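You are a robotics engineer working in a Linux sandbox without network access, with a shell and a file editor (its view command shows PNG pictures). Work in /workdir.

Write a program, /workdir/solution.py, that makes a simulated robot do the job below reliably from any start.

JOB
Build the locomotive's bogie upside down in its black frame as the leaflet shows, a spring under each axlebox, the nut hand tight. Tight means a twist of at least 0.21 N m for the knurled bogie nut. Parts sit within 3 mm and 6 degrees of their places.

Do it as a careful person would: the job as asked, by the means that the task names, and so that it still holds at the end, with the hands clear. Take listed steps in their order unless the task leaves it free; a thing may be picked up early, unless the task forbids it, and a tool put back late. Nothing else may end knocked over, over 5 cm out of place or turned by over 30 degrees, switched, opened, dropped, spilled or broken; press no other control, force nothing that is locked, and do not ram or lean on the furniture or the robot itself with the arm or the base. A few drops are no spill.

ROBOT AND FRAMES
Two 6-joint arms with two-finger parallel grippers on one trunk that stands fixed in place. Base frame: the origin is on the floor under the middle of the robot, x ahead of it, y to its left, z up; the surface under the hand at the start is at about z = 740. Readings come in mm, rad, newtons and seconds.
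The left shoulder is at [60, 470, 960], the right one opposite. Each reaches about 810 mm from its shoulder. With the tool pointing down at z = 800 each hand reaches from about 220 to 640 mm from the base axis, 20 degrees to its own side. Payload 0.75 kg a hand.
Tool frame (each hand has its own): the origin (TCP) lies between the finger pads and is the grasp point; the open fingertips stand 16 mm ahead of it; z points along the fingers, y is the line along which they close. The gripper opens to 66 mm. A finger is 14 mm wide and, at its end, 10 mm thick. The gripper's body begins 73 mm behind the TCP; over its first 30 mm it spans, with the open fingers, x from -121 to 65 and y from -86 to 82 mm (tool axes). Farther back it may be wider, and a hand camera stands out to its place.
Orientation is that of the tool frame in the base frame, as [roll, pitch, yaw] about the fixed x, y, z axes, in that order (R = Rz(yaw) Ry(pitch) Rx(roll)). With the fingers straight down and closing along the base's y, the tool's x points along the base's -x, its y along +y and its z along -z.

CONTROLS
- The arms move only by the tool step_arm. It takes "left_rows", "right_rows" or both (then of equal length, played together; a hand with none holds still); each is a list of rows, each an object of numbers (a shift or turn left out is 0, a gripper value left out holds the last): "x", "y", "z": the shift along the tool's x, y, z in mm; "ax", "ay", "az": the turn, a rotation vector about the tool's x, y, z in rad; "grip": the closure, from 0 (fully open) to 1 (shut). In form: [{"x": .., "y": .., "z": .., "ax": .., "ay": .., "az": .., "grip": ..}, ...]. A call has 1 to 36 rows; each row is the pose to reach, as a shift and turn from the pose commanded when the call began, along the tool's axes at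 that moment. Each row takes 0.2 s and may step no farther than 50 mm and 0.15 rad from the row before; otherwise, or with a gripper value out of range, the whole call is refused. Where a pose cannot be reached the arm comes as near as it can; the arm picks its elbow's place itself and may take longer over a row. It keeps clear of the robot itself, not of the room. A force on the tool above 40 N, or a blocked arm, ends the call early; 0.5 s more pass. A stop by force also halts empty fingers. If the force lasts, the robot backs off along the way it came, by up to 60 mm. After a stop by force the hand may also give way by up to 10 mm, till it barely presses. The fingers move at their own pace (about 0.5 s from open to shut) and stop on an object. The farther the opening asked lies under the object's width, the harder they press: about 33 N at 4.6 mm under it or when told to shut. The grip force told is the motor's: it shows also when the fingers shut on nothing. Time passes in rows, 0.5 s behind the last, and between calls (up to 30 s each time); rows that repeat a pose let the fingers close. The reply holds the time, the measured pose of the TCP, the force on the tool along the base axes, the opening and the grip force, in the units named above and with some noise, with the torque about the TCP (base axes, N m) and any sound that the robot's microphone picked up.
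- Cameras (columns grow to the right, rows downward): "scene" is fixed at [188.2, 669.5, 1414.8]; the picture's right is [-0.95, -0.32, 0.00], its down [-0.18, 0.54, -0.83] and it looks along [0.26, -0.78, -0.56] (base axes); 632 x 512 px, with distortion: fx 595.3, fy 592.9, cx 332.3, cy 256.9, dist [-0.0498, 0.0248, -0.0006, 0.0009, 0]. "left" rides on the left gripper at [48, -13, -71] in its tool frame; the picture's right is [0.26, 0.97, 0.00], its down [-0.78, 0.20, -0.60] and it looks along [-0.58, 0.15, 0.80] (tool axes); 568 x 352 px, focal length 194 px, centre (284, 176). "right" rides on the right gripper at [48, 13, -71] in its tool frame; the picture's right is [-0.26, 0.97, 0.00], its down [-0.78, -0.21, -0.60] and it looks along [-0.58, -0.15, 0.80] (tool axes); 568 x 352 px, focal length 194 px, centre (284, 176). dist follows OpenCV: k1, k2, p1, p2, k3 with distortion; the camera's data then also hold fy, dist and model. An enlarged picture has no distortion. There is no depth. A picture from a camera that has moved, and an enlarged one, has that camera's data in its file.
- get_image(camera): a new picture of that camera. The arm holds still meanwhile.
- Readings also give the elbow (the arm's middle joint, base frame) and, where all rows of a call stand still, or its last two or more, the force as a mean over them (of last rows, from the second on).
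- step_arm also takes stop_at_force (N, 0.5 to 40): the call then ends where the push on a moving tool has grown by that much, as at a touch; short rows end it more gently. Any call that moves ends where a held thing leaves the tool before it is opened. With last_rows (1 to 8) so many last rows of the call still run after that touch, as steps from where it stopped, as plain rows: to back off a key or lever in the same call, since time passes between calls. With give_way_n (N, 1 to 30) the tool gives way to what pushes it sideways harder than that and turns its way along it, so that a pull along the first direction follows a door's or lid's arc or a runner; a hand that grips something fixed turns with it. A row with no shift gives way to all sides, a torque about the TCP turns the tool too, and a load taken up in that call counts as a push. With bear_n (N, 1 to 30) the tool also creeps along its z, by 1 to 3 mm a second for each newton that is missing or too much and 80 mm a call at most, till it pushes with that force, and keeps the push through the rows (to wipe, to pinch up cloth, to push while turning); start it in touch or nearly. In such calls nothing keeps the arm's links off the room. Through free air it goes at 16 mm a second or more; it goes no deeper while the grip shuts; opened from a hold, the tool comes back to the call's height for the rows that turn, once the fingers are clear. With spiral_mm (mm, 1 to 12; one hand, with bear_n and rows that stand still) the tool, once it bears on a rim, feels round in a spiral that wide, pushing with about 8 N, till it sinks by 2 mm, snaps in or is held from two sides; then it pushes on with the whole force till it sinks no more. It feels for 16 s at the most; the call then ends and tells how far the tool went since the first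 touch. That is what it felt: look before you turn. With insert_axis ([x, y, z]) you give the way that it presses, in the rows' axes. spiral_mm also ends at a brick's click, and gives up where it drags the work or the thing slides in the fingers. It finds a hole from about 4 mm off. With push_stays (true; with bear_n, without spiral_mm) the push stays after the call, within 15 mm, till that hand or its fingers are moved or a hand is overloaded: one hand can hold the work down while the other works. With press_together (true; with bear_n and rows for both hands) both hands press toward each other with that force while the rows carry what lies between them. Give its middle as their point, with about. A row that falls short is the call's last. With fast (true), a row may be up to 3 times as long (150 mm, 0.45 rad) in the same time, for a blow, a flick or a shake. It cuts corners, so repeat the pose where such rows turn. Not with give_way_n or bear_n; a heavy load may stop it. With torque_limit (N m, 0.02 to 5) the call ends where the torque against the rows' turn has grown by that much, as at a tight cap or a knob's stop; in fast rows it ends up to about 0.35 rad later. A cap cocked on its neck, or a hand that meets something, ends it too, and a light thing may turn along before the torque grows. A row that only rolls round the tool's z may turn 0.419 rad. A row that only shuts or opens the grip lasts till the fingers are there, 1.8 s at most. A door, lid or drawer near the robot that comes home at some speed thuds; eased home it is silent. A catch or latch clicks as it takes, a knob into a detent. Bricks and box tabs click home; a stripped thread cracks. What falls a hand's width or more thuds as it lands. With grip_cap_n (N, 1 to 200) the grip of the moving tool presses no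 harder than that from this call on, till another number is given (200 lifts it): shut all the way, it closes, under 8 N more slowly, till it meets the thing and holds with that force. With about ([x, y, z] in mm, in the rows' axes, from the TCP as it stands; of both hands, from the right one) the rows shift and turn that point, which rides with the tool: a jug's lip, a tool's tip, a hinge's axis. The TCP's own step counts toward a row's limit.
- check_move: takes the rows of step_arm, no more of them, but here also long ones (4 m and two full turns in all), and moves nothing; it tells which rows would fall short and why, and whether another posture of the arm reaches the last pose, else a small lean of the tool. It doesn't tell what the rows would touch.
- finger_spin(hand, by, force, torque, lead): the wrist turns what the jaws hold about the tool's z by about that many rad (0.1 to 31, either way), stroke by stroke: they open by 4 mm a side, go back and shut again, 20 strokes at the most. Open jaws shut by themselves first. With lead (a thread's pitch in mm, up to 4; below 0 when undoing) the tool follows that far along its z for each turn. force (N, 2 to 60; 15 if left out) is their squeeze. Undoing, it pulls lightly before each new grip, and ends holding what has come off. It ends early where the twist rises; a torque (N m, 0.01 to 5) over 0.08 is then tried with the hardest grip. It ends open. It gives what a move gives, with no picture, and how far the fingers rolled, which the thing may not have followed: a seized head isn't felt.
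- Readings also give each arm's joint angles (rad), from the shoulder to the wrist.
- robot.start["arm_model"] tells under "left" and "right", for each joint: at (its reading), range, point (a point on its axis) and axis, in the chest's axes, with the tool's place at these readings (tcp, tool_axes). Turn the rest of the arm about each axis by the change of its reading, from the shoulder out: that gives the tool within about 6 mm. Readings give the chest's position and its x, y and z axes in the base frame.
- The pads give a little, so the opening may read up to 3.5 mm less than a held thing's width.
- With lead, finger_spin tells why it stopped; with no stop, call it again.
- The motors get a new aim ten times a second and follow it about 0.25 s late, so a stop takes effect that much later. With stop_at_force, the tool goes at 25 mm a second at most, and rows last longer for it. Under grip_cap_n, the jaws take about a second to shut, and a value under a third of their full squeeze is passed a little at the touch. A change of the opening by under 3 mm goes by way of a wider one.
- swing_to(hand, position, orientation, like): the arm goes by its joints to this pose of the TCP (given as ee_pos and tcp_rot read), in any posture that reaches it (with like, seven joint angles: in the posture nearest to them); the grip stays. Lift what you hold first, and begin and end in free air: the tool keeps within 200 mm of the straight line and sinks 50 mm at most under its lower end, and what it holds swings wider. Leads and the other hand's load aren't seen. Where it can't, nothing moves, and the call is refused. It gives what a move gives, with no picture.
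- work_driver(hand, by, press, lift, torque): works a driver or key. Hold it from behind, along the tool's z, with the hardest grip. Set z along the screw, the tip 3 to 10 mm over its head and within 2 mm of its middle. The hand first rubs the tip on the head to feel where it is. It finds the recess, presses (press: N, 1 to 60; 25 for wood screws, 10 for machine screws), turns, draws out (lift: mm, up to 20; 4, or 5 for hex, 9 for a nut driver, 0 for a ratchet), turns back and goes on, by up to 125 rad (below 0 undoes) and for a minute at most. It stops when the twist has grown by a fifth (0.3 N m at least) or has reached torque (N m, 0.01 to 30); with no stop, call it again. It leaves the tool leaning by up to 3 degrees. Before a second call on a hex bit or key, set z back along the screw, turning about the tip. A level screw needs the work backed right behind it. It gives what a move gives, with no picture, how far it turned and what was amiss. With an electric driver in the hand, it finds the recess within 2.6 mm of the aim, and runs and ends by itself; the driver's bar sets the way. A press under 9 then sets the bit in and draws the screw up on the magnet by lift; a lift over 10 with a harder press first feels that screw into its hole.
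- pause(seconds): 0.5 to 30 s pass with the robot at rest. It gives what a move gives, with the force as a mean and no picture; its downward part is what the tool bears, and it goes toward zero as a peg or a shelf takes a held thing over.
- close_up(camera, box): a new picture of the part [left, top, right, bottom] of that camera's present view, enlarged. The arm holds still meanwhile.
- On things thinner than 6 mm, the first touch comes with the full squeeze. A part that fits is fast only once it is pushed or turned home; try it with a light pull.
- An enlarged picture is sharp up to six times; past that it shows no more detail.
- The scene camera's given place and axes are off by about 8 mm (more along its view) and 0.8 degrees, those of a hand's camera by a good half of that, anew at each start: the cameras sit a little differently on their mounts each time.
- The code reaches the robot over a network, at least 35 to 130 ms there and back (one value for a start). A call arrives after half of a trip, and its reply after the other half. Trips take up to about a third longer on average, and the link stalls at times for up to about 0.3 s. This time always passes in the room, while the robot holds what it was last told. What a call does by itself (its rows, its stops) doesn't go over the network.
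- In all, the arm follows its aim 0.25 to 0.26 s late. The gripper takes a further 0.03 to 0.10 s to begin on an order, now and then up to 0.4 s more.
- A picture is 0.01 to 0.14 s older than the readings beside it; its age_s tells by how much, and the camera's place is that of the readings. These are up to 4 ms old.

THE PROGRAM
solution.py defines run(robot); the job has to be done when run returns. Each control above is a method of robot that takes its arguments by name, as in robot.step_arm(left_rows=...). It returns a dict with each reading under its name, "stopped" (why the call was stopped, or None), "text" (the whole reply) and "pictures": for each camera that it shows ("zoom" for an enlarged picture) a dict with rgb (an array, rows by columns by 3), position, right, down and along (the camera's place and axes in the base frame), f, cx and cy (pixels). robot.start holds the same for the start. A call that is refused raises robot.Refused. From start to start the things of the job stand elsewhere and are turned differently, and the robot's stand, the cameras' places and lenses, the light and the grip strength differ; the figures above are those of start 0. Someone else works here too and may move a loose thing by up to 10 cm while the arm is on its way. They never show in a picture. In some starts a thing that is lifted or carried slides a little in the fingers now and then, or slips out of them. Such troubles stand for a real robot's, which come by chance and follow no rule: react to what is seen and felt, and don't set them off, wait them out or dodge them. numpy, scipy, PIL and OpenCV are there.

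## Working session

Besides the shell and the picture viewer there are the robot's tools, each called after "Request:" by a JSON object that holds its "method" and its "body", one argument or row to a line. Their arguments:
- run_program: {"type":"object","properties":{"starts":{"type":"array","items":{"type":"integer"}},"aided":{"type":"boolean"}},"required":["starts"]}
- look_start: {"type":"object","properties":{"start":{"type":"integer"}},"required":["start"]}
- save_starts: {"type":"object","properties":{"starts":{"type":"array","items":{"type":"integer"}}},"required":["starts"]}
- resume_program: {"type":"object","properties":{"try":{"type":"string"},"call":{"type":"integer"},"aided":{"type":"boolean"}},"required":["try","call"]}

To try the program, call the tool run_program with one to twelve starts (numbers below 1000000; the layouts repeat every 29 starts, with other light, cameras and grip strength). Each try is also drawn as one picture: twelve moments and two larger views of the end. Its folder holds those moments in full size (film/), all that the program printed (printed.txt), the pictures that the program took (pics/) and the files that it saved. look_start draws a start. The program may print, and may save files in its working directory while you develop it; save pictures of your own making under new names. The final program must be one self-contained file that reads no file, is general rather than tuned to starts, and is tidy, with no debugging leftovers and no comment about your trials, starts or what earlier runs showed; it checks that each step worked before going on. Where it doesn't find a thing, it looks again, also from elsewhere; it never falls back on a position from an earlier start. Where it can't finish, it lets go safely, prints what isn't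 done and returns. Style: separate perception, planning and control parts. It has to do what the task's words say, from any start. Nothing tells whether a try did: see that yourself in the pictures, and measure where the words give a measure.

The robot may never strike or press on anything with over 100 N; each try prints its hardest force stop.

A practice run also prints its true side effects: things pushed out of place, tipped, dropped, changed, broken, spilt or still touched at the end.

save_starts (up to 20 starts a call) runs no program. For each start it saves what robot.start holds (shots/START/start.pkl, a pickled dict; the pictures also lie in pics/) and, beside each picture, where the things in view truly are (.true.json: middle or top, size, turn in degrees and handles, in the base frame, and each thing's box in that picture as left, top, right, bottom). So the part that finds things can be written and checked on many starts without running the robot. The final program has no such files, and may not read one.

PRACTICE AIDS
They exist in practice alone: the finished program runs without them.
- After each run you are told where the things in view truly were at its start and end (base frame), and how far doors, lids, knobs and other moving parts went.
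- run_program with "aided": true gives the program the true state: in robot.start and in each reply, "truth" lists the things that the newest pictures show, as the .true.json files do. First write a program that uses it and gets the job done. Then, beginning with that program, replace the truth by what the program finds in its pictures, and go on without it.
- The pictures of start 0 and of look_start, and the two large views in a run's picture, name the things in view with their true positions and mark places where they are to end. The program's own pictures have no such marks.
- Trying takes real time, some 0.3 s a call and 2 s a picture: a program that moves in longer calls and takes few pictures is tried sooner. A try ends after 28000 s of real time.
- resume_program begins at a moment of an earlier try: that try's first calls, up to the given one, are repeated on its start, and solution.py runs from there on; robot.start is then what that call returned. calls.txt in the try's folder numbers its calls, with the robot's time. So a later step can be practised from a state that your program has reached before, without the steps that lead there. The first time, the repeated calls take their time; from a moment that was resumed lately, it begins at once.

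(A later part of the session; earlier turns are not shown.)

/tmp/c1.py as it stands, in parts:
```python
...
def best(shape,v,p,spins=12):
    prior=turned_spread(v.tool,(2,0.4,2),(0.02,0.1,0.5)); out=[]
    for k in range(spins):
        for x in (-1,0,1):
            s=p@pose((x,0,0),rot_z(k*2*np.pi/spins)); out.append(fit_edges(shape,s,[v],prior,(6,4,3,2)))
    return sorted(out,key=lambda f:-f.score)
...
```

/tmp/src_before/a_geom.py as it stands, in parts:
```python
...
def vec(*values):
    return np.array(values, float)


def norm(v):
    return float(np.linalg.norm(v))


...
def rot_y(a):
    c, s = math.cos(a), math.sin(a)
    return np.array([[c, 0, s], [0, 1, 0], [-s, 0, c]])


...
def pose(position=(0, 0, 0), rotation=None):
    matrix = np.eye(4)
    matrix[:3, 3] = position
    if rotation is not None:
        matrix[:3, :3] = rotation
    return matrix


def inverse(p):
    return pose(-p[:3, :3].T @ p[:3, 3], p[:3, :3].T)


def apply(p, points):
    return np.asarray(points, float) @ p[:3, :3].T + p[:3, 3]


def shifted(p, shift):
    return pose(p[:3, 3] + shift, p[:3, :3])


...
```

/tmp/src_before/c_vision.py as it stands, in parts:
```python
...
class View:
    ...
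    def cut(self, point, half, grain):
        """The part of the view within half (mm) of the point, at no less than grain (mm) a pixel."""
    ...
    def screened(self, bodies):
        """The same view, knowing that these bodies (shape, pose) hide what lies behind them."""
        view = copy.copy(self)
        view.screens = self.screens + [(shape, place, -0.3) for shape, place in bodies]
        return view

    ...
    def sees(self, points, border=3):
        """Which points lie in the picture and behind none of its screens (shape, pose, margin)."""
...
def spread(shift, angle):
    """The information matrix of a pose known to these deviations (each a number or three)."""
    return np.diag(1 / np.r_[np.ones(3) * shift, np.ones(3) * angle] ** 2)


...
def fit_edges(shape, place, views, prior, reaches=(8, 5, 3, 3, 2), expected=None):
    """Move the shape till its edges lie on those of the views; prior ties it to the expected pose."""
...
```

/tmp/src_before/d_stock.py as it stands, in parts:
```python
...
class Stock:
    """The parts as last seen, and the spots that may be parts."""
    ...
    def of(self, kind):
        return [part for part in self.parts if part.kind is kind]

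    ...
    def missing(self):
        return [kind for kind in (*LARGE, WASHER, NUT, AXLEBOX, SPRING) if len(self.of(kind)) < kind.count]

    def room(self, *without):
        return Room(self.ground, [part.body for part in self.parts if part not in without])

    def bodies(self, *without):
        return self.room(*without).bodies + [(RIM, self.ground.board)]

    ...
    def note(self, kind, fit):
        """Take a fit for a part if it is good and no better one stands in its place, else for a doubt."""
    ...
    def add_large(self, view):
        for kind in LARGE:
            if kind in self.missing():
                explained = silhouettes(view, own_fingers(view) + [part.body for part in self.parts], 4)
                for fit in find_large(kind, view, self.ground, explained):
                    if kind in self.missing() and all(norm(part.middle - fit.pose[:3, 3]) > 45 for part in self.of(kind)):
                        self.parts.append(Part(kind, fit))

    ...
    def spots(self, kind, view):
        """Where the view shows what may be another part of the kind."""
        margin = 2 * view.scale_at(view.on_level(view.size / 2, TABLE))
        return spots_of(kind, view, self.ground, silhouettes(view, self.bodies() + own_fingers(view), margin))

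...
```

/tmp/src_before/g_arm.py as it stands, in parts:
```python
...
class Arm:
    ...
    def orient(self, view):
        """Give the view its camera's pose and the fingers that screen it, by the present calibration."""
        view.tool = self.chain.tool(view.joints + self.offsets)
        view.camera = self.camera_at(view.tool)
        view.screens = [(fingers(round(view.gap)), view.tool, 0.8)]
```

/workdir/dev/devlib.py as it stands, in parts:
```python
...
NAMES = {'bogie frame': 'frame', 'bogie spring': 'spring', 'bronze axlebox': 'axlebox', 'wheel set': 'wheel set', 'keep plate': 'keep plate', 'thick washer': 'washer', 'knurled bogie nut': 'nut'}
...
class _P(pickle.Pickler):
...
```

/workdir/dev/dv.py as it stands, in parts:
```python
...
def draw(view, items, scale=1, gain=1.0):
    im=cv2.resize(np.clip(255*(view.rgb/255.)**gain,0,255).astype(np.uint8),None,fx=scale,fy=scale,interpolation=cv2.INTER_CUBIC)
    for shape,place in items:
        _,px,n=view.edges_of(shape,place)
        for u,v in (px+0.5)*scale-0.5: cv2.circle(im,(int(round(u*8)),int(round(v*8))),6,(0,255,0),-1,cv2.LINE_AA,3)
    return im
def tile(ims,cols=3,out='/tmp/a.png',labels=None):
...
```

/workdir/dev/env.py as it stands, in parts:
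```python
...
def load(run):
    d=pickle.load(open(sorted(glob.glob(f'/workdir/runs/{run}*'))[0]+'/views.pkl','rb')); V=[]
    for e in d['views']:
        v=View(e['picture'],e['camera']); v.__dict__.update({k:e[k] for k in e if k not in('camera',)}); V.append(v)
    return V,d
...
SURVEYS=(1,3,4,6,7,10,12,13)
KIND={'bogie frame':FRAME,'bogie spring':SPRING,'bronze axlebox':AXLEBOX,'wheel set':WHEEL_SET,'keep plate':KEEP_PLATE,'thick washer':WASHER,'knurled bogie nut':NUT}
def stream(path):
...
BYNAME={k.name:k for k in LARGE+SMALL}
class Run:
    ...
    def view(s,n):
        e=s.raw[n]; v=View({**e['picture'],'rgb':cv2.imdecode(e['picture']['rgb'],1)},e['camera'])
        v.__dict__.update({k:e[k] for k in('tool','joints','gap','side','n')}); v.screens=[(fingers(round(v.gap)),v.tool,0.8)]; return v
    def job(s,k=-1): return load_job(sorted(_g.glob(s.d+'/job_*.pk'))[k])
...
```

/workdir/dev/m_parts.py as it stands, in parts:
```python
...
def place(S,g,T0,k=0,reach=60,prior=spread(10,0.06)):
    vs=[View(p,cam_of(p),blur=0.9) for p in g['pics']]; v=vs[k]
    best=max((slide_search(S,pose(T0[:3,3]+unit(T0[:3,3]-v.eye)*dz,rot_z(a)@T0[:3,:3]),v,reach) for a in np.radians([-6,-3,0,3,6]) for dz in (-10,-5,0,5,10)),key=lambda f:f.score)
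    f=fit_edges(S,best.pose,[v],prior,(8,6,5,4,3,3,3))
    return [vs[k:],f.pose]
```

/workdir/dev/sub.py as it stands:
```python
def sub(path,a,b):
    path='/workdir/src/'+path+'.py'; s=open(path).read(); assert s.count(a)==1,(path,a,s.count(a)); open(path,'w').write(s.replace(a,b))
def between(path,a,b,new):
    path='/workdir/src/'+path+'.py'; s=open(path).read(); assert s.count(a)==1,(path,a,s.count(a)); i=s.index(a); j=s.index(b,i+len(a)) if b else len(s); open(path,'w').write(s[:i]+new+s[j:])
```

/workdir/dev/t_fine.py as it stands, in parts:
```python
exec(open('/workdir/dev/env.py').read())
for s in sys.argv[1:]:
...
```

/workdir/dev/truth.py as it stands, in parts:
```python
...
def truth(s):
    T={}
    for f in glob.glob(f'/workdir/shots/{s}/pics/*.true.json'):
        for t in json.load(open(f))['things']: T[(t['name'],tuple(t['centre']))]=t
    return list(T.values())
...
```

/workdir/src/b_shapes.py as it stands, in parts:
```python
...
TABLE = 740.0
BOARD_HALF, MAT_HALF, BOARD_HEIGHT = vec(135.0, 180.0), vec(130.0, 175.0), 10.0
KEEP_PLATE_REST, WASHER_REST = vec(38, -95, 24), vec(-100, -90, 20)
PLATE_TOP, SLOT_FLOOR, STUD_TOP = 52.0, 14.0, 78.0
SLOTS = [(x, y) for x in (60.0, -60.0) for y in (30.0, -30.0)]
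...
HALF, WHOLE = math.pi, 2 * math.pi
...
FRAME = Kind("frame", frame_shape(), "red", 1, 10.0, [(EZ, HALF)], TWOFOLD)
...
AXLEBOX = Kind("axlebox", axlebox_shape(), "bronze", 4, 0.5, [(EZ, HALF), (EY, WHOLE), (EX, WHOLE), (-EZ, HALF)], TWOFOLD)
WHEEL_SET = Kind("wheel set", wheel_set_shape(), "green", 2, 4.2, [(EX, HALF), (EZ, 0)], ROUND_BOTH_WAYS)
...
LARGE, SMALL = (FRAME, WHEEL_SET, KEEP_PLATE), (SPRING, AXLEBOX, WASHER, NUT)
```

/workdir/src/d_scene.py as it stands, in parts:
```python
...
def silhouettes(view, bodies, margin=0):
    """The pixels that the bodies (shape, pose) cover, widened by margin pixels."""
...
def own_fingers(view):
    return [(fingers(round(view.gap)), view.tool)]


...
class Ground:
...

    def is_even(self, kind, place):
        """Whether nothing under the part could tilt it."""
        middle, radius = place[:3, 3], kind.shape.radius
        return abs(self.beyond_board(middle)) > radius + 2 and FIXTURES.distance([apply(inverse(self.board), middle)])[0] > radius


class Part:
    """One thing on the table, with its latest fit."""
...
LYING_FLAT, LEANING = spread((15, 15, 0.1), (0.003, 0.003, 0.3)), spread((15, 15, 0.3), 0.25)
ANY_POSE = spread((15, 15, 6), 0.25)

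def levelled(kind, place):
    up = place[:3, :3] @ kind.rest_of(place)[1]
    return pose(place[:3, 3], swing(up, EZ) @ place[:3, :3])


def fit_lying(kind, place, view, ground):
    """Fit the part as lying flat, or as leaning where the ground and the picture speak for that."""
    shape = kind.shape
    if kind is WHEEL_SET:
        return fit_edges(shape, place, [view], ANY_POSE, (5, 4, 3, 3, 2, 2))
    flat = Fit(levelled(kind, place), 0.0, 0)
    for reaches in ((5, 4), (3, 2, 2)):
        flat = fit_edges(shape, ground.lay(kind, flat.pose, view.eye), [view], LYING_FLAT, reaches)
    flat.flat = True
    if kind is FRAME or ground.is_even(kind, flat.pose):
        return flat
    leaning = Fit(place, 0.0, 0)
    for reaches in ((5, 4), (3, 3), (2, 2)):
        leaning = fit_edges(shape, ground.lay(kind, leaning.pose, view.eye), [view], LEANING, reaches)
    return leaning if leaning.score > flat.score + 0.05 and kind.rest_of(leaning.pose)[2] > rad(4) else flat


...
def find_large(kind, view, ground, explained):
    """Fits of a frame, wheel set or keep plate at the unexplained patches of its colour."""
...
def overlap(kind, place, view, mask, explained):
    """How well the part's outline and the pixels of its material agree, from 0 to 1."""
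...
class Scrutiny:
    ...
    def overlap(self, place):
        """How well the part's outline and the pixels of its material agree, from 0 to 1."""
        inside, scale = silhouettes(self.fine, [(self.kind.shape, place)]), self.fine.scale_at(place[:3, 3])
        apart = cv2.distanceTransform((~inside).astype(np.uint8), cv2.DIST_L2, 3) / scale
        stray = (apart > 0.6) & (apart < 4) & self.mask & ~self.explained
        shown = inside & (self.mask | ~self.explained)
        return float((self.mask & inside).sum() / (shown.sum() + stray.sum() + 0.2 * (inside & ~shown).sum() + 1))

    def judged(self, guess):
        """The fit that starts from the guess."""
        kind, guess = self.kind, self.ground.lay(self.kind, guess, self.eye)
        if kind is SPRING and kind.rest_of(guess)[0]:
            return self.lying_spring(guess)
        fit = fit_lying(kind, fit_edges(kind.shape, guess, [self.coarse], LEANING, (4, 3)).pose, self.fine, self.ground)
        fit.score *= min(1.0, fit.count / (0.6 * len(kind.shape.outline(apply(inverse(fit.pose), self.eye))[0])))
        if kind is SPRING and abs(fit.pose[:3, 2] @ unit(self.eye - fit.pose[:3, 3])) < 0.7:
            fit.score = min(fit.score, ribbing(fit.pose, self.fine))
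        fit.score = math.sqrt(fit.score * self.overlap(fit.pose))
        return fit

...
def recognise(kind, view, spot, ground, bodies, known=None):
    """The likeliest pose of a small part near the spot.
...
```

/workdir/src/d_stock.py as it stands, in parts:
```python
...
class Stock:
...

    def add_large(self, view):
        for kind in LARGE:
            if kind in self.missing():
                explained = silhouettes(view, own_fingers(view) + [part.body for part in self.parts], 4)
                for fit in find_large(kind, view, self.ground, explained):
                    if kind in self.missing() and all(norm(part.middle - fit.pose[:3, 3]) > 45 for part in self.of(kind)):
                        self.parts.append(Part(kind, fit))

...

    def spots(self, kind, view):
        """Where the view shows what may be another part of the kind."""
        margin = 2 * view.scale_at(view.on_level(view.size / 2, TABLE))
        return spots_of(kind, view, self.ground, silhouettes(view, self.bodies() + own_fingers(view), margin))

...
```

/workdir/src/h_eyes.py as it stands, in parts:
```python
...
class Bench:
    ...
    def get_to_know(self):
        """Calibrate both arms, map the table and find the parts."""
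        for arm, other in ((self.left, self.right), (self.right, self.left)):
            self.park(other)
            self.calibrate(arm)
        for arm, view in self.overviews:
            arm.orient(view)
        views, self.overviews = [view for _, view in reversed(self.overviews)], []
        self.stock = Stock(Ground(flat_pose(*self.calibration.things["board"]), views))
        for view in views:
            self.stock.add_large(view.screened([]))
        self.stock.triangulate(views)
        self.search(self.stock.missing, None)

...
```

View /tmp/a.png

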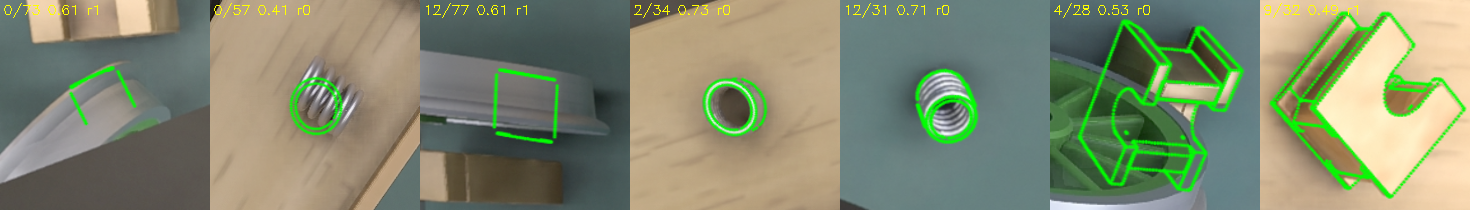

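```bash
cd /workdir && cat > /tmp/s8.py <<'EOF'
exec(open('/workdir/dev/env.py').read())
ims=[];lab=[]
for s in (0,2,4,8,11,12,14,5,9):
    R=Run('047_%d'%s); T,L=pickle.load(open(R.d+'/truth.pk','rb')); job=R.job(); st=job.stock; B=st.ground.board
    W=[t for t in T if t['name']=='wheel set']
    for p in st.of(WHEEL_SET):
        t=min(W,key=lambda t:norm(t['p']-p.middle))
        print(s,'true in board',apply(inverse(B),t['p']),'err',(p.middle-t['p'])@B[:3,:3],'axis',p.pose[:3,2]@B[:3,:3],'tilt',t['tilt'],'yaw',t.get('yaw'),t.get('size'))
    if s in (2,14):
        for n in (14,18,24):
            v=R.view(n); job.right.orient(v) if v.side=='right' else job.left.orient(v)
            c=v.cut(st.of(WHEEL_SET)[1].middle,120,0.01); k=380/c.size[0]
            ims.append(draw(c,[p.body for p in st.of(WHEEL_SET)],k,0.7)); lab.append('%d/%d'%(s,n))
tile(ims,3,labels=lab)
EOF
python3 /tmp/s8.py
```

```text
0 true in board [ 78. 176.  43.] err [ 2.06  4.26 -8.32] axis [-0.7  -0.71 -0.03] tilt 11 yaw 138.0 [78.0, 106.0, 78.0]
0 true in board [58. 20. 51.] err [ 1.33 -0.3  -0.26] axis [-1.    0.01 -0.01] tilt 11 yaw -90.0 [78.0, 106.0, 78.0]
2 true in board [ 58. 124.  51.] err [0.03 0.26 1.14] axis [-1.   -0.01  0.01] tilt 8 yaw -90.0 [78.0, 106.0, 78.0]
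2 true in board [58. 19. 51.] err [11.24  2.36 -3.72] axis [-1.    0.03  0.02] tilt 8 yaw -90.0 [78.0, 106.0, 78.0]
4 true in board [-2. 68. 49.] err [ 0.08  0.18 -0.97] axis [-1. -0.  0.] tilt 45 yaw -90.0 [78.0, 106.0, 78.0]
4 true in board [ 39. 223.  39.] err [ 9.35 15.05 -9.07] axis [-1.   -0.07  0.03] tilt 66 yaw 94.0 [78.0, 106.0, 78.0]
8 true in board [ 58. 125.  51.] err [-1.23 -0.55  0.73] axis [-1.   -0.    0.02] tilt 8 yaw -90.0 [78.0, 106.0, 78.0]
8 true in board [58. 20. 51.] err [10.43  2.17 -3.19] axis [-1.    0.03  0.02] tilt 8 yaw -90.0 [78.0, 106.0, 78.0]
11 true in board [58. 19. 51.] err [15.16  4.07 -5.11] axis [-1.    0.02  0.03] tilt 8 yaw -90.0 [78.0, 106.0, 78.0]
11 true in board [ 58. 124.  51.] err [0.43 0.95 0.51] axis [-1.   -0.01  0.02] tilt 8 yaw -90.0 [78.0, 106.0, 78.0]
12 true in board [58. 19. 51.] err [ 8.3   0.64 -9.08] axis [-1.    0.01 -0.01] tilt 11 yaw -90.0 [78.0, 106.0, 78.0]
12 true in board [204. 274.  39.] err [1.39 0.92 1.79] axis [ 0.87 -0.49  0.02] tilt 168 yaw -118.0 [78.0, 106.0, 78.0]
14 true in board [ 58. 124.  51.] err [ 8.37  2.56 -4.69] axis [-1.   -0.01 -0.01] tilt 8 yaw -90.0 [78.0, 106.0, 78.0]
14 true in board [58. 19. 51.] err [14.5   2.1  -6.02] axis [ 1.   -0.04 -0.02] tilt 8 yaw -90.0 [78.0, 106.0, 78.0]
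5 true in board [58. 19. 51.] err [ 2.81  1.29 -1.27] axis [-1.    0.02 -0.01] tilt 10 yaw -90.0 [78.0, 106.0, 78.0]
5 true in board [110. 195.  39.] err [ 0.09  0.56 -0.63] axis [ 0.95 -0.3   0.01] tilt 9 yaw 73.0 [78.0, 106.0, 78.0]
9 true in board [58. 20. 51.] err [ 3.73  0.65 -1.04] axis [ 1.   -0.02  0.  ] tilt 11 yaw -90.0 [78.0, 106.0, 78.0]
9 true in board [ 94. 214.  39.] err [-1.75 -1.31  1.89] axis [ 0.98 -0.18  0.  ] tilt 45 yaw -100.0 [78.0, 106.0, 78.0]
```

View /tmp/a.png

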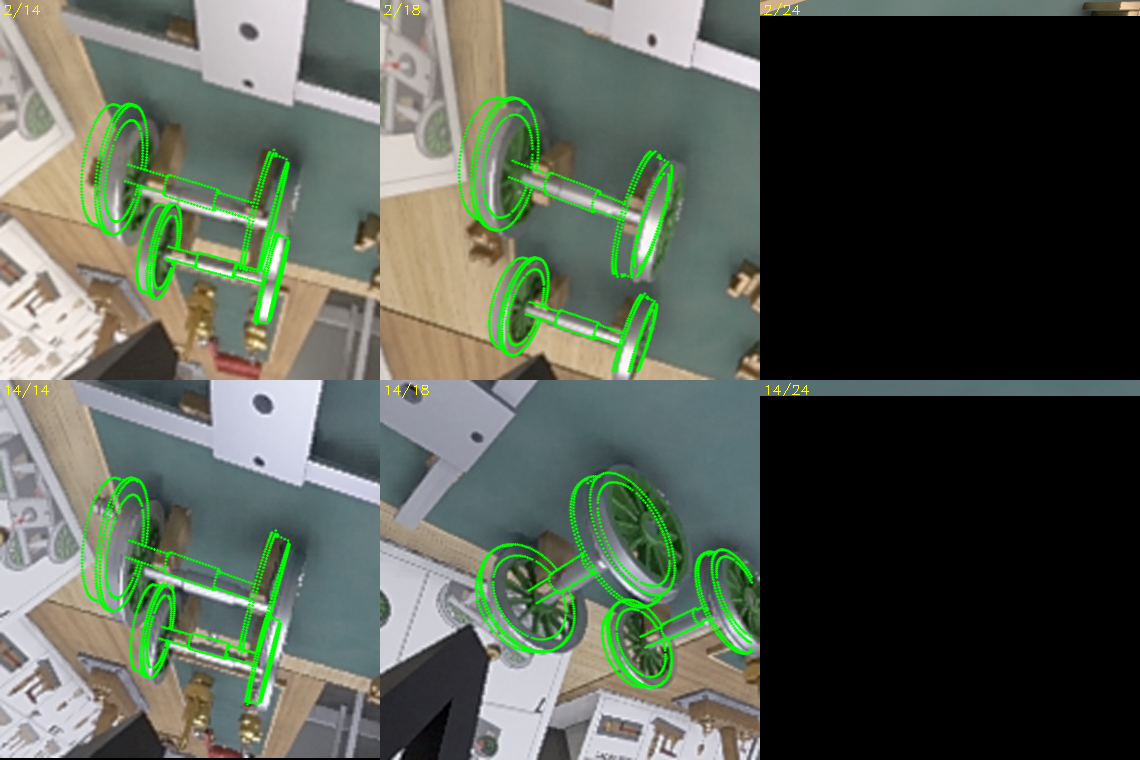

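```bash
cd /workdir && cat > /tmp/ed.py <<'EOF'
exec(open('dev/sub.py').read())
sub('d_scene','''    def is_even(self, kind, place):''','''    def wheel_set_rests(self, place, eye):
        """Where a wheel set that shows at this pose may be: on a stand, the board, the table or both."""
        ray = place[:3, 3] - eye
        level = levelled(WHEEL_SET, place)
        stands = [self.board @ pose(middle, rot_y(HALF / 2)) for middle in WHEEL_SET_RESTS]
        return [stand for stand in stands if norm((stand - place)[:3, 3]) < 35 and abs(stand[:3, 2] @ place[:3, 2]) > 0.95] + [
            shifted(start, ray * (TABLE + height - place[2, 3]) / ray[2]) for start, height in ((level, 39), (place, 44), (level, 49))]

    def is_even(self, kind, place):''')
sub('b_shapes','KEEP_PLATE_REST, WASHER_REST = vec(38, -95, 24), vec(-100, -90, 20)\n','KEEP_PLATE_REST, WASHER_REST, WHEEL_SET_RESTS = vec(38, -95, 24), vec(-100, -90, 20), ((58, 20, 51), (58, 125, 51))\n')
sub('d_scene','''        return fit_edges(shape, place, [view], ANY_POSE, (5, 4, 3, 3, 2, 2))
''','''        return max((fit_edges(shape, start, [view], ANY_POSE, (5, 4, 3, 3, 2, 2))
                    for start in ground.wheel_set_rests(place, view.eye)), key=lambda fit: fit.score)
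''')
sub('d_scene','ANY_POSE = spread((15, 15, 6), 0.25)','ANY_POSE = spread((15, 15, 1), 0.25)')
between('d_stock','    def add_large(self, view):','    def spots(self','''    def add_large(self, view, more_views=()):
        """Note the large parts that the view shows; the other views tell how high a wheel set lies."""
        for kind in LARGE:
            if kind in self.missing():
                explained = silhouettes(view, own_fingers(view) + [part.body for part in self.parts], 4)
                for fit in find_large(kind, view, self.ground, explained):
                    if kind in self.missing() and all(norm(part.middle - fit.pose[:3, 3]) > 45 for part in self.of(kind)):
                        if kind is WHEEL_SET and more_views:
                            fit.pose = self.triangulate(fit.pose, view.eye, more_views)
                        self.parts.append(Part(kind, fit))

    def triangulate(self, place, eye, views):
        """The pose of a wheel set that suits all the views best."""
        views = [view.screened(self.room().bodies) for view in views if view.sees(place[None, :3, 3], 40)[0]]
        fits = [fit_edges(WHEEL_SET.shape, start, views[::1 + len(views) // 6], ANY_POSE, (5, 3, 2, 2))
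                for start in self.ground.wheel_set_rests(place, eye)]
        log("large", [(round(fit.score, 2), fit.pose[:3, 3] - place[:3, 3]) for fit in fits])  # DEV
        return max(fits, key=lambda fit: fit.score).pose

''')
sub('h_eyes','''            self.stock.add_large(view.screened([]))
        self.stock.triangulate(views)
''','''            self.stock.add_large(view, views)
''')
sub('d_scene','''        fit.score = math.sqrt(fit.score * self.overlap(fit.pose))
        return fit''','''        fit.parts = fit.score, self.overlap(fit.pose)  # DEV
        fit.score = math.sqrt(fit.score * self.overlap(fit.pose))
        return fit''')
EOF
python3 /tmp/ed.py; cat > /tmp/s9.py <<'EOF'
exec(open('/workdir/dev/env.py').read())
import sys,time
def log(*a): pass
for s in map(int,sys.argv[1:]):
    R=Run('047_%d'%s); T,L=pickle.load(open(R.d+'/truth.pk','rb')); job=R.job(); B=job.stock.ground.board
    V=[R.view(n) for n in sorted(R.raw)[:26] if R.raw[n]['picture']['f']<200]
    # drop find_board views
    for v in V: (job.right if v.side=='right' else job.left).orient(v)
    V=[v for v in V if v.n<=23][::-1]
    st=Stock(job.stock.ground); t0=time.time()
    for v in V: st.add_large(v,V)
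    row=[]
    for p in st.parts:
        t=min([t for t in T if NAMES.get(t['name'])==p.kind.name],key=lambda t:norm(t['p']-p.middle))
        row.append('%s %.2f %s'%(p.kind.name[:3],p.score,np.round((p.middle-t['p'])@B[:3,:3],1)[:2+(p.kind is WHEEL_SET)]))
    print(s,len(V),'%.0fs'%(time.time()-t0),' | '.join(row))
EOF
(python3 /tmp/s9.py 0 2 4 8 > /tmp/o1 &  python3 /tmp/s9.py 11 12 14 5 9 > /tmp/o2; wait; cat /tmp/o1 /tmp/o2)
```

```text
0 19 12s fra 0.75 [ 0.3 -3. ] | kee 0.87 [0.3 0.2] | whe 0.64 [ 0.9 -0.7 -0.3] | whe 0.57 [ 1.7  1.5 -5.4]
2 18 19s whe 0.67 [0.2 0.7 0.4] | whe 0.66 [0.1 0.3 0.2] | kee 0.84 [-0.1  1.3] | fra 0.74 [ 2.1 -1.4]
4 18 27s whe 0.59 [-0.1  0.1 -0.7] | kee 0.87 [-0.6  1.2] | whe 0.62 [ 0.3 -1.3  2.5] | fra 0.76 [0.  0.2]
8 19 8s whe 0.61 [ 1.1 -0.3 -0.1] | whe 0.64 [ 0.4 -0.5  0.7] | kee 0.74 [0.4 0.9]
11 18 15s whe 0.61 [0.9 1.  1. ] | whe 0.63 [-0.2  0.7  0.3] | kee 0.80 [-0.7  0.8] | fra 0.71 [ 0.3 -2.1]
12 19 10s fra 0.76 [ 0.7 -1.1] | kee 0.84 [-0.4  0.8] | whe 0.58 [ 0.6 -0.1  0.5] | whe 0.55 [-0.1 -1.3  3.9]
14 18 12s whe 0.66 [0.4 0.1 1. ] | whe 0.68 [ 0.7  0.4 -0.2] | fra 0.76 [-0.5 -0.1] | kee 0.86 [-0.2  0.6]
5 18 12s fra 0.73 [-1.5 -2.1] | kee 0.87 [-0.5 -1.2] | whe 0.61 [ 0.5  0.  -0.1] | whe 0.61 [ 0.6  0.6 -0.3]
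9 19 13s fra 0.71 [ 1.  -3.3] | whe 0.64 [-0.3 -0.5 -0.5] | kee 0.78 [ 1.9 -1.2] | whe 0.56 [-1.9 -2.2  3.9]
```

```bash
cd /workdir && python3 - <<'EOF'
exec(open('dev/sub.py').read())
sub('h_eyes','self.stock.add_large(view, views)','self.stock.add_large(view.screened([]), views)')
EOF
cat > /tmp/s10.py <<'EOF'
exec(open('/workdir/dev/env.py').read())
import sys
rng=np.random.default_rng(1)
for s in map(int,sys.argv[1:]):
    R=Run('047_%d'%s); T,L=pickle.load(open(R.d+'/truth.pk','rb')); job=R.job(); st=job.stock
    st.parts=[p for p in st.parts if p.kind in LARGE]
    tr=[];fa=[]
    for n,k,P,sc,_ in R.fits:
        v=R.view(n); ray=P[:3,3]-v.eye; spot=P[:3,3]+ray*(754-P[2,3])/ray[2]
        K=AXLEBOX
        if k=='spring' and rng.random()<0.6: continue
        S=[t for t in T if NAMES.get(t['name'])==K.name]
        f=recognise(K,v,spot,st.ground,st.bodies())
        t=min(S,key=lambda t:norm(t['p'][:2]-f.pose[:2,3])); d=f.pose[:3,3]-t['p']
        if hasattr(f,'parts'): (tr if norm(d[:2])<5 else fa).append((round(f.parts[0],2),round(f.parts[1],2)))
    print(s,'true',tr); print('   false',sorted(fa)[::-1][:4])
EOF
(python3 /tmp/s10.py 0 2 4 8 > /tmp/o1 &  python3 /tmp/s10.py 11 12 14 5 9 > /tmp/o2; wait; cat /tmp/o1 /tmp/o2)
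```

```text
0 true [(0.65, 0.74), (0.66, 0.75), (0.64, 0.97), (0.64, 0.97), (0.59, 0.97), (0.62, 0.97)]
   false [(0.43, 0.62), (0.41, 0.63), (0.36, 0.37), (0.33, 0.31)]
2 true [(0.66, 0.69), (0.71, 0.61), (0.7, 0.6), (0.64, 0.9), (0.64, 0.97), (0.64, 0.96)]
   false [(0.36, 0.31), (0.31, 0.26), (0.28, 0.27), (0.27, 0.35)]
4 true [(0.54, 0.97), (0.63, 0.97), (0.59, 0.47), (0.65, 0.62), (0.49, 0.98)]
   false [(0.51, 0.19), (0.44, 0.14), (0.41, 0.18), (0.39, 0.59)]
8 true [(0.63, 0.76), (0.62, 0.76), (0.53, 0.94), (0.56, 0.74), (0.6, 0.88)]
   false [(0.42, 0.73), (0.42, 0.6), (0.39, 0.6), (0.38, 0.65)]
11 true [(0.61, 0.76), (0.59, 0.96), (0.65, 0.98), (0.61, 0.76), (0.63, 0.96)]
   false [(0.39, 0.57), (0.38, 0.57), (0.29, 0.71), (0.29, 0.13)]
12 true [(0.68, 0.76), (0.68, 0.76), (0.59, 0.94), (0.59, 0.98), (0.71, 0.97)]
   false [(0.53, 0.14), (0.5, 0.63), (0.43, 0.52), (0.39, 0.19)]
14 true [(0.56, 0.98), (0.61, 0.95), (0.64, 0.98), (0.61, 0.97)]
   false [(0.43, 0.31), (0.37, 0.12), (0.27, 0.21), (0.26, 0.24)]
5 true [(0.65, 0.71), (0.66, 0.71), (0.7, 0.78), (0.59, 0.97), (0.68, 0.98)]
   false [(0.25, 0.11), (0.24, 0.1), (0.22, 0.13), (0.21, 0.4)]
9 true [(0.57, 0.99), (0.57, 0.42), (0.61, 0.67), (0.59, 0.91), (0.66, 0.94)]
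   false [(0.32, 0.45), (0.3, 0.25), (0.28, 0.25), (0.21, 0.02)]
```

```bash
cd /workdir && ls dev/ runs/043_start3 runs/043_start7 | tr '\n' ' '; cat dev/t_plan.py
```

```text
dev/: build.py cal8.pkl devlib.py dv.py e_cal.py e_fine.py e_id.py e_id2.py e_id3.py e_id4.py e_lift.py e_nut.py e_nut2.py e_spring.py e_survey.py e_tip.py env.py exp_base.py kin.py lg.py m_frame.py m_parts.py plot.py sheet.py stock1.pk stock10.pk stock12.pk stock13.pk stock3.pk stock4.pk stock6.pk stock7.pk sub.py t_fine.py t_plan.py truth.py  runs/043_start3: calls.txt film.png fits.pks job_0099.pk job_0141.pk job_0167.pk job_0196.pk job_0196trouble.pk job_0198trouble.pk job_0200trouble.pk lags.pks log.txt printed.txt solution.py views.pks  runs/043_start7: calls.txt film.png fits.pks job_0079.pk job_0117.pk job_0180.pk job_0240.pk job_0304.pk job_0343.pk job_0401.pk job_0413trouble.pk job_0475.pk job_0475trouble.pk job_0477trouble.pk job_0479trouble.pk lags.pks log.txt printed.txt solution.py views.pks exec(open('/workdir/dev/env.py').read())
import time,sys
for n in map(int,sys.argv[1:]):
    j=load_job('/workdir/dev/stock%d.pk'%n); S=j.stock; j.planner=Planner(S,j.left,j.right); j.search=lambda *a:None
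    out=[]; T0=time.time(); L=log; log=lambda *a:None
    for seat in seats_in_order():
        for k in range(6):
            t=time.time()
            try: m=j.choose(seat)
            except Trouble as e: out.append('[%s %.1fs]'%(e,time.time()-t)); break
            ln=np.degrees(lean_of(np.array([m.pick,m.goal@m.grasp])))
            out.append('%s%s(%d,%d)%s c%.1f l%d/%d w%d %.1fs;'%(m.arm.side[0].upper(),m.part.kind.name[:2],*m.start[:2,3],'' if m.seat else '>(%d,%d)'%tuple(m.goal[:2,3]),m.cost,*ln,m.width,time.time()-t))
            if m.seat: m.part.seat=seat; S.move_frame(S.frame.pose); break
            m.part.pose=levelled(m.part.kind,m.goal); m.part.pose=raised(m.part.pose,-S.ground.float_of(*m.part.body))
    print(n,'%.0fs'%(time.time()-T0),' '.join(out))
```

```bash
cd /workdir && cat > dev/restock.py <<'EOF'
exec(open('/workdir/dev/env.py').read())
import sys,gzip
def log(*a): pass
for s in map(int,sys.argv[1:]):
    R=Run('047_%d'%s); T,L=pickle.load(open(R.d+'/truth.pk','rb')); job=R.job()
    V=[R.view(n) for n in sorted(R.raw) if R.raw[n]['picture']['f']<200]
    for v in V: (job.right if v.side=='right' else job.left).orient(v)
    V0=[v for v in V if v.n<=23][::-1]
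    st=job.stock=job.planner.stock=Stock(job.stock.ground)
    for v in V0+[v for v in V if v.n>23]: st.add_large(v.screened([]),V0)
    for n,k,P,sc,_ in R.fits:
        K=BYNAME[k]; v=R.view(n)
        if K in st.missing() and all(norm(p.middle-P[:3,3])>11 for p in st.parts):
            ray=P[:3,3]-v.eye; spot=P[:3,3]+ray*(754-P[2,3])/ray[2]
            st.note(K,recognise(K,v,spot,st.ground,st.bodies(),P))
    bad=[]
    for t in T:
        if t['name'] in NAMES:
            d=min([norm(p.middle-t['p']) for p in st.parts if p.kind.name==NAMES[t['name']] and p.kind is not FRAME] or [0])
            if d>5: bad.append((t['name'],np.round(t['p']),t['tilt'],round(d)))
    print(s,[k.name for k in st.missing()],bad)
    st.doubts=[]
    with gzip.open('/workdir/dev/stock%d.pk'%s,'wb',compresslevel=1) as f: _P(f).dump(job)
EOF
(python3 dev/restock.py 0 2 4 8 > /tmp/o1 2>&1 &  python3 dev/restock.py 11 12 14 5 9 > /tmp/o2 2>&1; wait; cat /tmp/o1 /tmp/o2)
(python3 dev/t_plan.py 0 1 2 3 4 5 6 7 > /tmp/o1 2>&1 &  python3 dev/t_plan.py 8 9 10 11 12 13 14 > /tmp/o2 2>&1; wait; cat /tmp/o1 /tmp/o2 | sed -E 's/ w[0-9]+ / /g; s/ [0-9]\.[0-9]s;/;/g')
```

```text
0 [] [('wheel set', array([513., 223., 783.]), 11, 6)]
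2 ['spring'] [('bogie spring', array([348.,  -9., 747.]), 0, 98)]
4 [] []
8 [] []
11 [] []
12 [] []
14 [] []
5 [] []
9 [] []
0 15s Lsp(281,35)>(384,16) c4.5 l29/40; Rsp(355,23) c1.0 l0/0; Rsp(384,16) c1.4 l0/0; Lsp(282,68)>(368,16) c4.1 l30/39; Rsp(368,16) c1.0 l0/0; Lsp(384,113)>(368,16) c0.5 l0/0; Rsp(368,16) c1.1 l0/0; Rax(508,-156) c1.4 l0/0; Lax(376,75)>(368,32) c0.5 l0/0; Rax(368,32) c0.8 l7/7; Lax(411,207)>(368,32) c0.6 l0/0; Rax(368,32) c0.8 l7/7; [no axlebox can be reached 0.9s] Rwh(494,66) c3.4 l46/14; Lwh(515,224)>(400,64) c1.0 l5/7; Rwh(400,64) c2.3 l30/7; Rke(474,-46) c0.4 l7/7; Rwa(336,-43) c0.8 l0/0; Rnu(321,-256) c0.2 l0/0;
1 9s Rsp(346,25) c4.3 l0/0; Rsp(530,-131) c5.9 l0/0; Rsp(584,-154) c2.9 l7/7; [no spring can be reached 0.0s] Rax(397,60) c2.3 l22/22; Lax(394,105)>(416,0) c1.3 l7/7; Rax(416,0) c2.1 l7/7; Lax(332,140)>(416,0) c1.5 l15/15; Rax(416,0) c2.1 l7/7; Lax(447,254)>(416,0) c4.1 l22/47; Rax(416,0) c2.1 l7/7; Rwh(545,74) c7.2 l52/7; Lwh(543,179)>(448,64) c1.8 l21/21; Rwh(448,64) c2.9 l33/15; Rke(527,-41) c2.9 l29/30; Rwa(388,-38) c0.8 l0/0; Rnu(352,-170) c0.2 l0/0;
2 14s Rsp(327,-105) c1.7 l0/0; Lsp(344,113)>(416,-16) c0.9 l7/7; Rsp(416,-16) c1.1 l0/0; [no spring can be reached 1.0s] [no spring can be reached 0.9s] Lax(430,105)>(416,0) c0.8 l7/7; Rax(416,0) c1.4 l7/7; Lax(404,175)>(416,0) c1.3 l7/7; Rax(416,0) c1.7 l7/7; Lax(320,237)>(416,0) c1.0 l7/7; Rax(416,0) c0.9 l7/7; [no axlebox can be reached 0.5s] Rwh(549,66) c7.6 l52/22; Lwh(548,171)>(448,48) c2.0 l26/26; Rwh(448,48) c2.4 l33/14; Rke(529,-47) c2.7 l30/29; Rwa(391,-45) c0.8 l0/0; Rnu(484,-127) c0.2 l0/0;
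3 16s Rsp(283,-60) c1.0 l0/0; Rsp(514,-233) c1.0 l0/0; [no spring can be reached 1.5s] [no spring can be reached 1.5s] Rax(478,-167) c0.5 l0/0; Rax(572,-199) c0.6 l19/0; Lax(411,29)>(384,-16) c1.1 l7/7; Rax(384,-16) c0.4 l0/0; Lax(294,177)>(384,-16) c0.6 l7/7; Rax(384,-16) c0.4 l0/0; Rwh(501,12) c2.5 l33/14; Lwh(501,117)>(400,0) c1.3 l22/33; Rwh(400,0) c1.1 l26/22; Rke(479,-102) c0.2 l0/0; Rwa(340,-97) c0.8 l0/0; Rnu(381,-168) c0.2 l0/0;
4 16s Rsp(477,-141)>(480,-176) c4.0 l29/50; Rsp(480,-176) c1.0 l0/0; Rsp(537,-108) c2.1 l7/7; Lsp(522,37)>(368,16) c2.1 l22/22; Rsp(368,16) c1.0 l0/0; Lsp(590,139)>(368,16) c1.0 l14/14; Rsp(368,16) c1.0 l0/0; Rax(415,-138) c1.2 l20/14; Rax(290,94) c1.8 l21/7; Lax(387,158)>(368,32) c1.3 l7/7; Rax(368,32) c0.8 l7/7; Lax(577,221)>(368,16) c1.4 l4/30; Rax(368,16) c0.4 l0/0; Rwh(432,117) c3.6 l45/7; Lwh(471,271)>(400,64) c1.1 l16/7; Rwh(400,64) c2.3 l30/7; Rke(473,-43) c0.5 l7/7; Rwa(336,-40) c0.8 l0/0; Rnu(335,-166) c0.2 l0/0;
5 8s Rsp(276,-270) c1.0 l0/0; Rsp(392,-212) c1.0 l0/0; Rsp(376,35) c2.1 l7/7; Lsp(369,102)>(368,16) c0.5 l0/0; Rsp(368,16) c1.0 l0/0; Rax(518,-257) c1.4 l0/0; Rax(399,-16) c0.8 l7/7; Rax(315,42) c0.8 l0/0; Rax(323,101) c2.6 l22/22; Rwh(495,-41) c1.7 l16/7; Lwh(548,134)>(400,-16) c2.7 l23/36; Rwh(400,-16) c0.7 l21/14; Rke(473,-156) c0.2 l0/0; Rwa(336,-148) c0.8 l0/0; Rnu(307,-337) c0.2 l0/0;
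6 7s Rsp(552,-191) c1.0 l0/0; Rsp(288,63) c1.2 l0/0; Rsp(383,21) c1.8 l0/0; Rsp(342,49) c2.1 l7/7; Rax(340,-174) c0.4 l0/0; Lax(296,141)>(368,0) c0.9 l15/14; Rax(368,0) c0.4 l0/0; Lax(400,248)>(368,0) c1.3 l7/7; Rax(368,0) c0.9 l0/0; [no axlebox can be reached 0.0s] Rwh(498,61) c3.4 l46/14; Lwh(540,192)>(400,48) c1.5 l18/7; Rwh(400,48) c2.0 l21/15; Rke(476,-53) c0.4 l7/7; Rwa(337,-47) c0.8 l0/0; Rnu(279,19) c0.2 l0/0;
7 10s Rsp(360,-158) c1.0 l0/0; Lsp(444,255)>(416,-16) c0.8 l7/7; Rsp(416,-16) c1.1 l0/0; Lsp(594,165)>(416,-16) c4.4 l7/7; Rsp(416,-16) c1.1 l0/0; Lsp(585,236)>(416,-16) c1.0 l7/7; Rsp(416,-16) c1.1 l0/0; Rax(344,-57) c0.7 l21/0; Lax(356,216)>(416,0) c0.8 l10/7; Rax(416,0) c0.9 l7/7; Lax(407,247)>(416,0) c0.9 l7/7; Rax(416,0) c0.9 l7/7; [no axlebox can be reached 0.5s] Rwh(472,-219) c0.2 l0/0; Lwh(504,146)>(448,48) c2.0 l16/30; Rwh(448,48) c2.5 l33/14; Rke(528,-50) c2.3 l30/30; Rwa(390,-45) c0.8 l0/0; Rnu(318,73)>(448,-64) c0.6 l7/7; Rnu(448,-64) c0.2 l0/0;
8 15s Rsp(502,-150) c1.0 l0/0; Rsp(599,-134)>(528,-208) c1.0 l19/14; Rsp(528,-208) c1.0 l0/0; Lsp(376,239)>(400,-16) c3.9 l29/49; Rsp(400,-16) c1.0 l0/0; Lsp(339,272)>(400,-16) c0.8 l7/7; Rsp(400,-16) c1.0 l0/0; Rax(330,-45) c1.4 l0/0; Rax(327,63) c1.0 l7/7; Lax(382,153)>(416,-16) c1.5 l15/15; Rax(416,-16) c1.6 l0/0; Lax(544,254)>(416,-16) c1.9 l14/14; Rax(416,-16) c1.6 l0/0; Rwh(548,62) c6.1 l48/22; Lwh(549,167)>(448,48) c1.9 l27/26; Rwh(448,48) c2.5 l33/14; Rke(527,-50) c2.2 l30/30; Rwa(388,-46) c0.8 l4/0; Rnu(578,-271) c0.2 l0/0;
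9 12s Rsp(379,-192) c1.2 l0/0; Rsp(494,-225) c1.0 l0/0; Rsp(392,-92) c1.2 l0/0; Lsp(504,126)>(432,0) c0.8 l7/7; Rsp(432,0) c2.1 l7/7; Rax(382,-150) c1.5 l7/7; Rax(478,-279) c0.4 l0/0; Lax(375,85)>(432,0) c4.1 l45/34; Rax(432,0) c2.2 l14/14; Lax(557,86)>(432,0) c9.0 l15/14; Rax(432,0) c1.6 l14/15; Rwh(596,19) c8.5 l52/22; Lwh(630,211)>(528,80) c6.3 l27/26; Rwh(528,80) c5.4 l46/14; Rke(578,-96) c4.1 l29/30; Rwa(438,-90) c0.8 l0/0; Rnu(477,32)>(496,-112) c1.1 l22/22; Rnu(496,-112) c0.2 l0/0;
10 14s Rsp(415,-165) c1.0 l0/0; Lsp(381,61)>(416,-16) c0.7 l7/7; Rsp(416,-16) c1.1 l0/0; Lsp(329,94)>(416,-16) c0.7 l7/7; Rsp(416,-16) c1.1 l0/0; Lsp(516,217)>(416,-16) c0.7 l7/7; Rsp(416,-16) c1.1 l0/0; Rax(351,-168) c0.4 l0/0; Rax(480,-176) c0.4 l0/0; Rax(469,-127) c0.4 l0/0; Lax(449,197)>(416,0) c1.0 l7/7; Rax(416,0) c1.0 l7/7; Rwh(552,66) c6.8 l49/22; Lwh(612,221)>(448,48) c3.0 l22/26; Rwh(448,48) c2.5 l33/14; Rke(527,-51) c2.2 l29/30; Rwa(389,-46) c0.8 l0/0; Rnu(344,-104)>(432,-208) c1.0 l19/29; Rnu(432,-208) c0.2 l0/0;
11 18s Rsp(346,-110)>(400,-96) c4.8 l37/42; Rsp(400,-96) c1.0 l0/0; Rsp(376,39) c2.1 l7/7; Lsp(453,16)>(416,-16) c0.7 l7/7; Rsp(416,-16) c1.1 l0/0; Lsp(337,263)>(416,-16) c0.8 l7/7; Rsp(416,-16) c1.1 l0/0; Rax(321,-148) c0.4 l0/0; Rax(333,11) c1.4 l0/0; Lax(432,121)>(416,-16) c1.1 l15/14; Rax(416,-16) c0.7 l0/0; Lax(497,239)>(416,-16) c1.2 l14/14; Rax(416,-16) c0.7 l0/0; Rwh(549,63) c6.2 l49/22; Lwh(548,168)>(448,48) c1.9 l27/26; Rwh(448,48) c2.5 l33/14; Rke(527,-50) c2.5 l22/22; Rwa(389,-45) c0.8 l0/0; Rnu(356,-233) c0.2 l0/0;
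12 14s Rsp(368,-126) c1.0 l0/0; Lsp(274,104)>(368,0) c0.5 l0/0; Rsp(368,0) c1.0 l0/0; Lsp(386,70)>(368,0) c0.5 l0/0; Rsp(368,0) c1.0 l0/0; [no spring can be reached 1.3s] Rax(412,-129) c0.4 l0/0; Lax(325,137)>(368,0) c0.6 l0/0; Rax(368,0) c0.4 l0/0; Lax(458,200)>(384,16) c0.9 l7/7; Rax(384,16) c0.9 l7/7; [no axlebox can be reached 0.8s] Rwh(502,63) c3.5 l47/14; Lwh(647,317)>(400,48) c2.8 l17/16; Rwh(400,48) c2.0 l21/14; Rke(480,-49) c0.6 l15/14; Rwa(343,-46) c0.8 l0/0; [no nut can be reached 3.1s]
13 16s Rsp(525,-114) c1.5 l0/0; Rsp(682,-244)>(560,-208) c1.6 l30/30; Rsp(560,-208) c1.0 l0/0; Rsp(515,92)>(560,-208) c3.7 l45/35; Rsp(560,-208) c1.0 l0/0; Lsp(437,259)>(432,16) c1.1 l7/7; Rsp(432,16)>(544,-208) c0.9 l14/14; Rsp(544,-208) c1.0 l0/0; Rax(485,-159) c0.6 l0/0; Rax(470,49) c2.2 l30/30; Lax(440,138)>(416,-32) c1.3 l11/14; Rax(416,-32) c0.4 l0/0; [no axlebox can be reached 0.0s] Lwh(644,68)>(544,48) c9.4 l41/33; Rwh(544,48) c5.0 l49/27; Lwh(661,240)>(544,48) c6.5 l34/26; Rwh(544,48) c4.5 l49/22; [no keep plate can be reached 1.8s] Rwa(483,-42) c0.4 l7/7; Rnu(437,-112) c0.5 l13/0;
14 11s Lsp(395,112)>(416,-16) c0.8 l7/7; Rsp(416,-16) c1.1 l0/0; Lsp(351,137)>(416,-16) c6.3 l45/34; Rsp(416,-16) c1.1 l0/0; Lsp(567,231)>(416,-16) c1.9 l7/7; Rsp(416,-16) c1.1 l0/0; [no spring can be reached 0.4s] Rax(339,-24) c0.6 l0/0; Rax(574,-189) c0.7 l7/7; Lax(394,210)>(416,-16) c1.2 l15/14; Rax(416,-16) c0.5 l0/0; Lax(341,236)>(416,-16) c1.2 l15/14; Rax(416,-16) c0.5 l0/0; Rwh(551,64) c6.6 l48/22; Lwh(551,168)>(448,48) c1.9 l27/26; Rwh(448,48) c2.5 l33/15; Rke(529,-49) c2.6 l30/29; Rwa(392,-44) c0.8 l0/0; Rnu(332,66)>(448,-48) c0.7 l14/14; Rnu(448,-48) c0.2 l0/0;
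```

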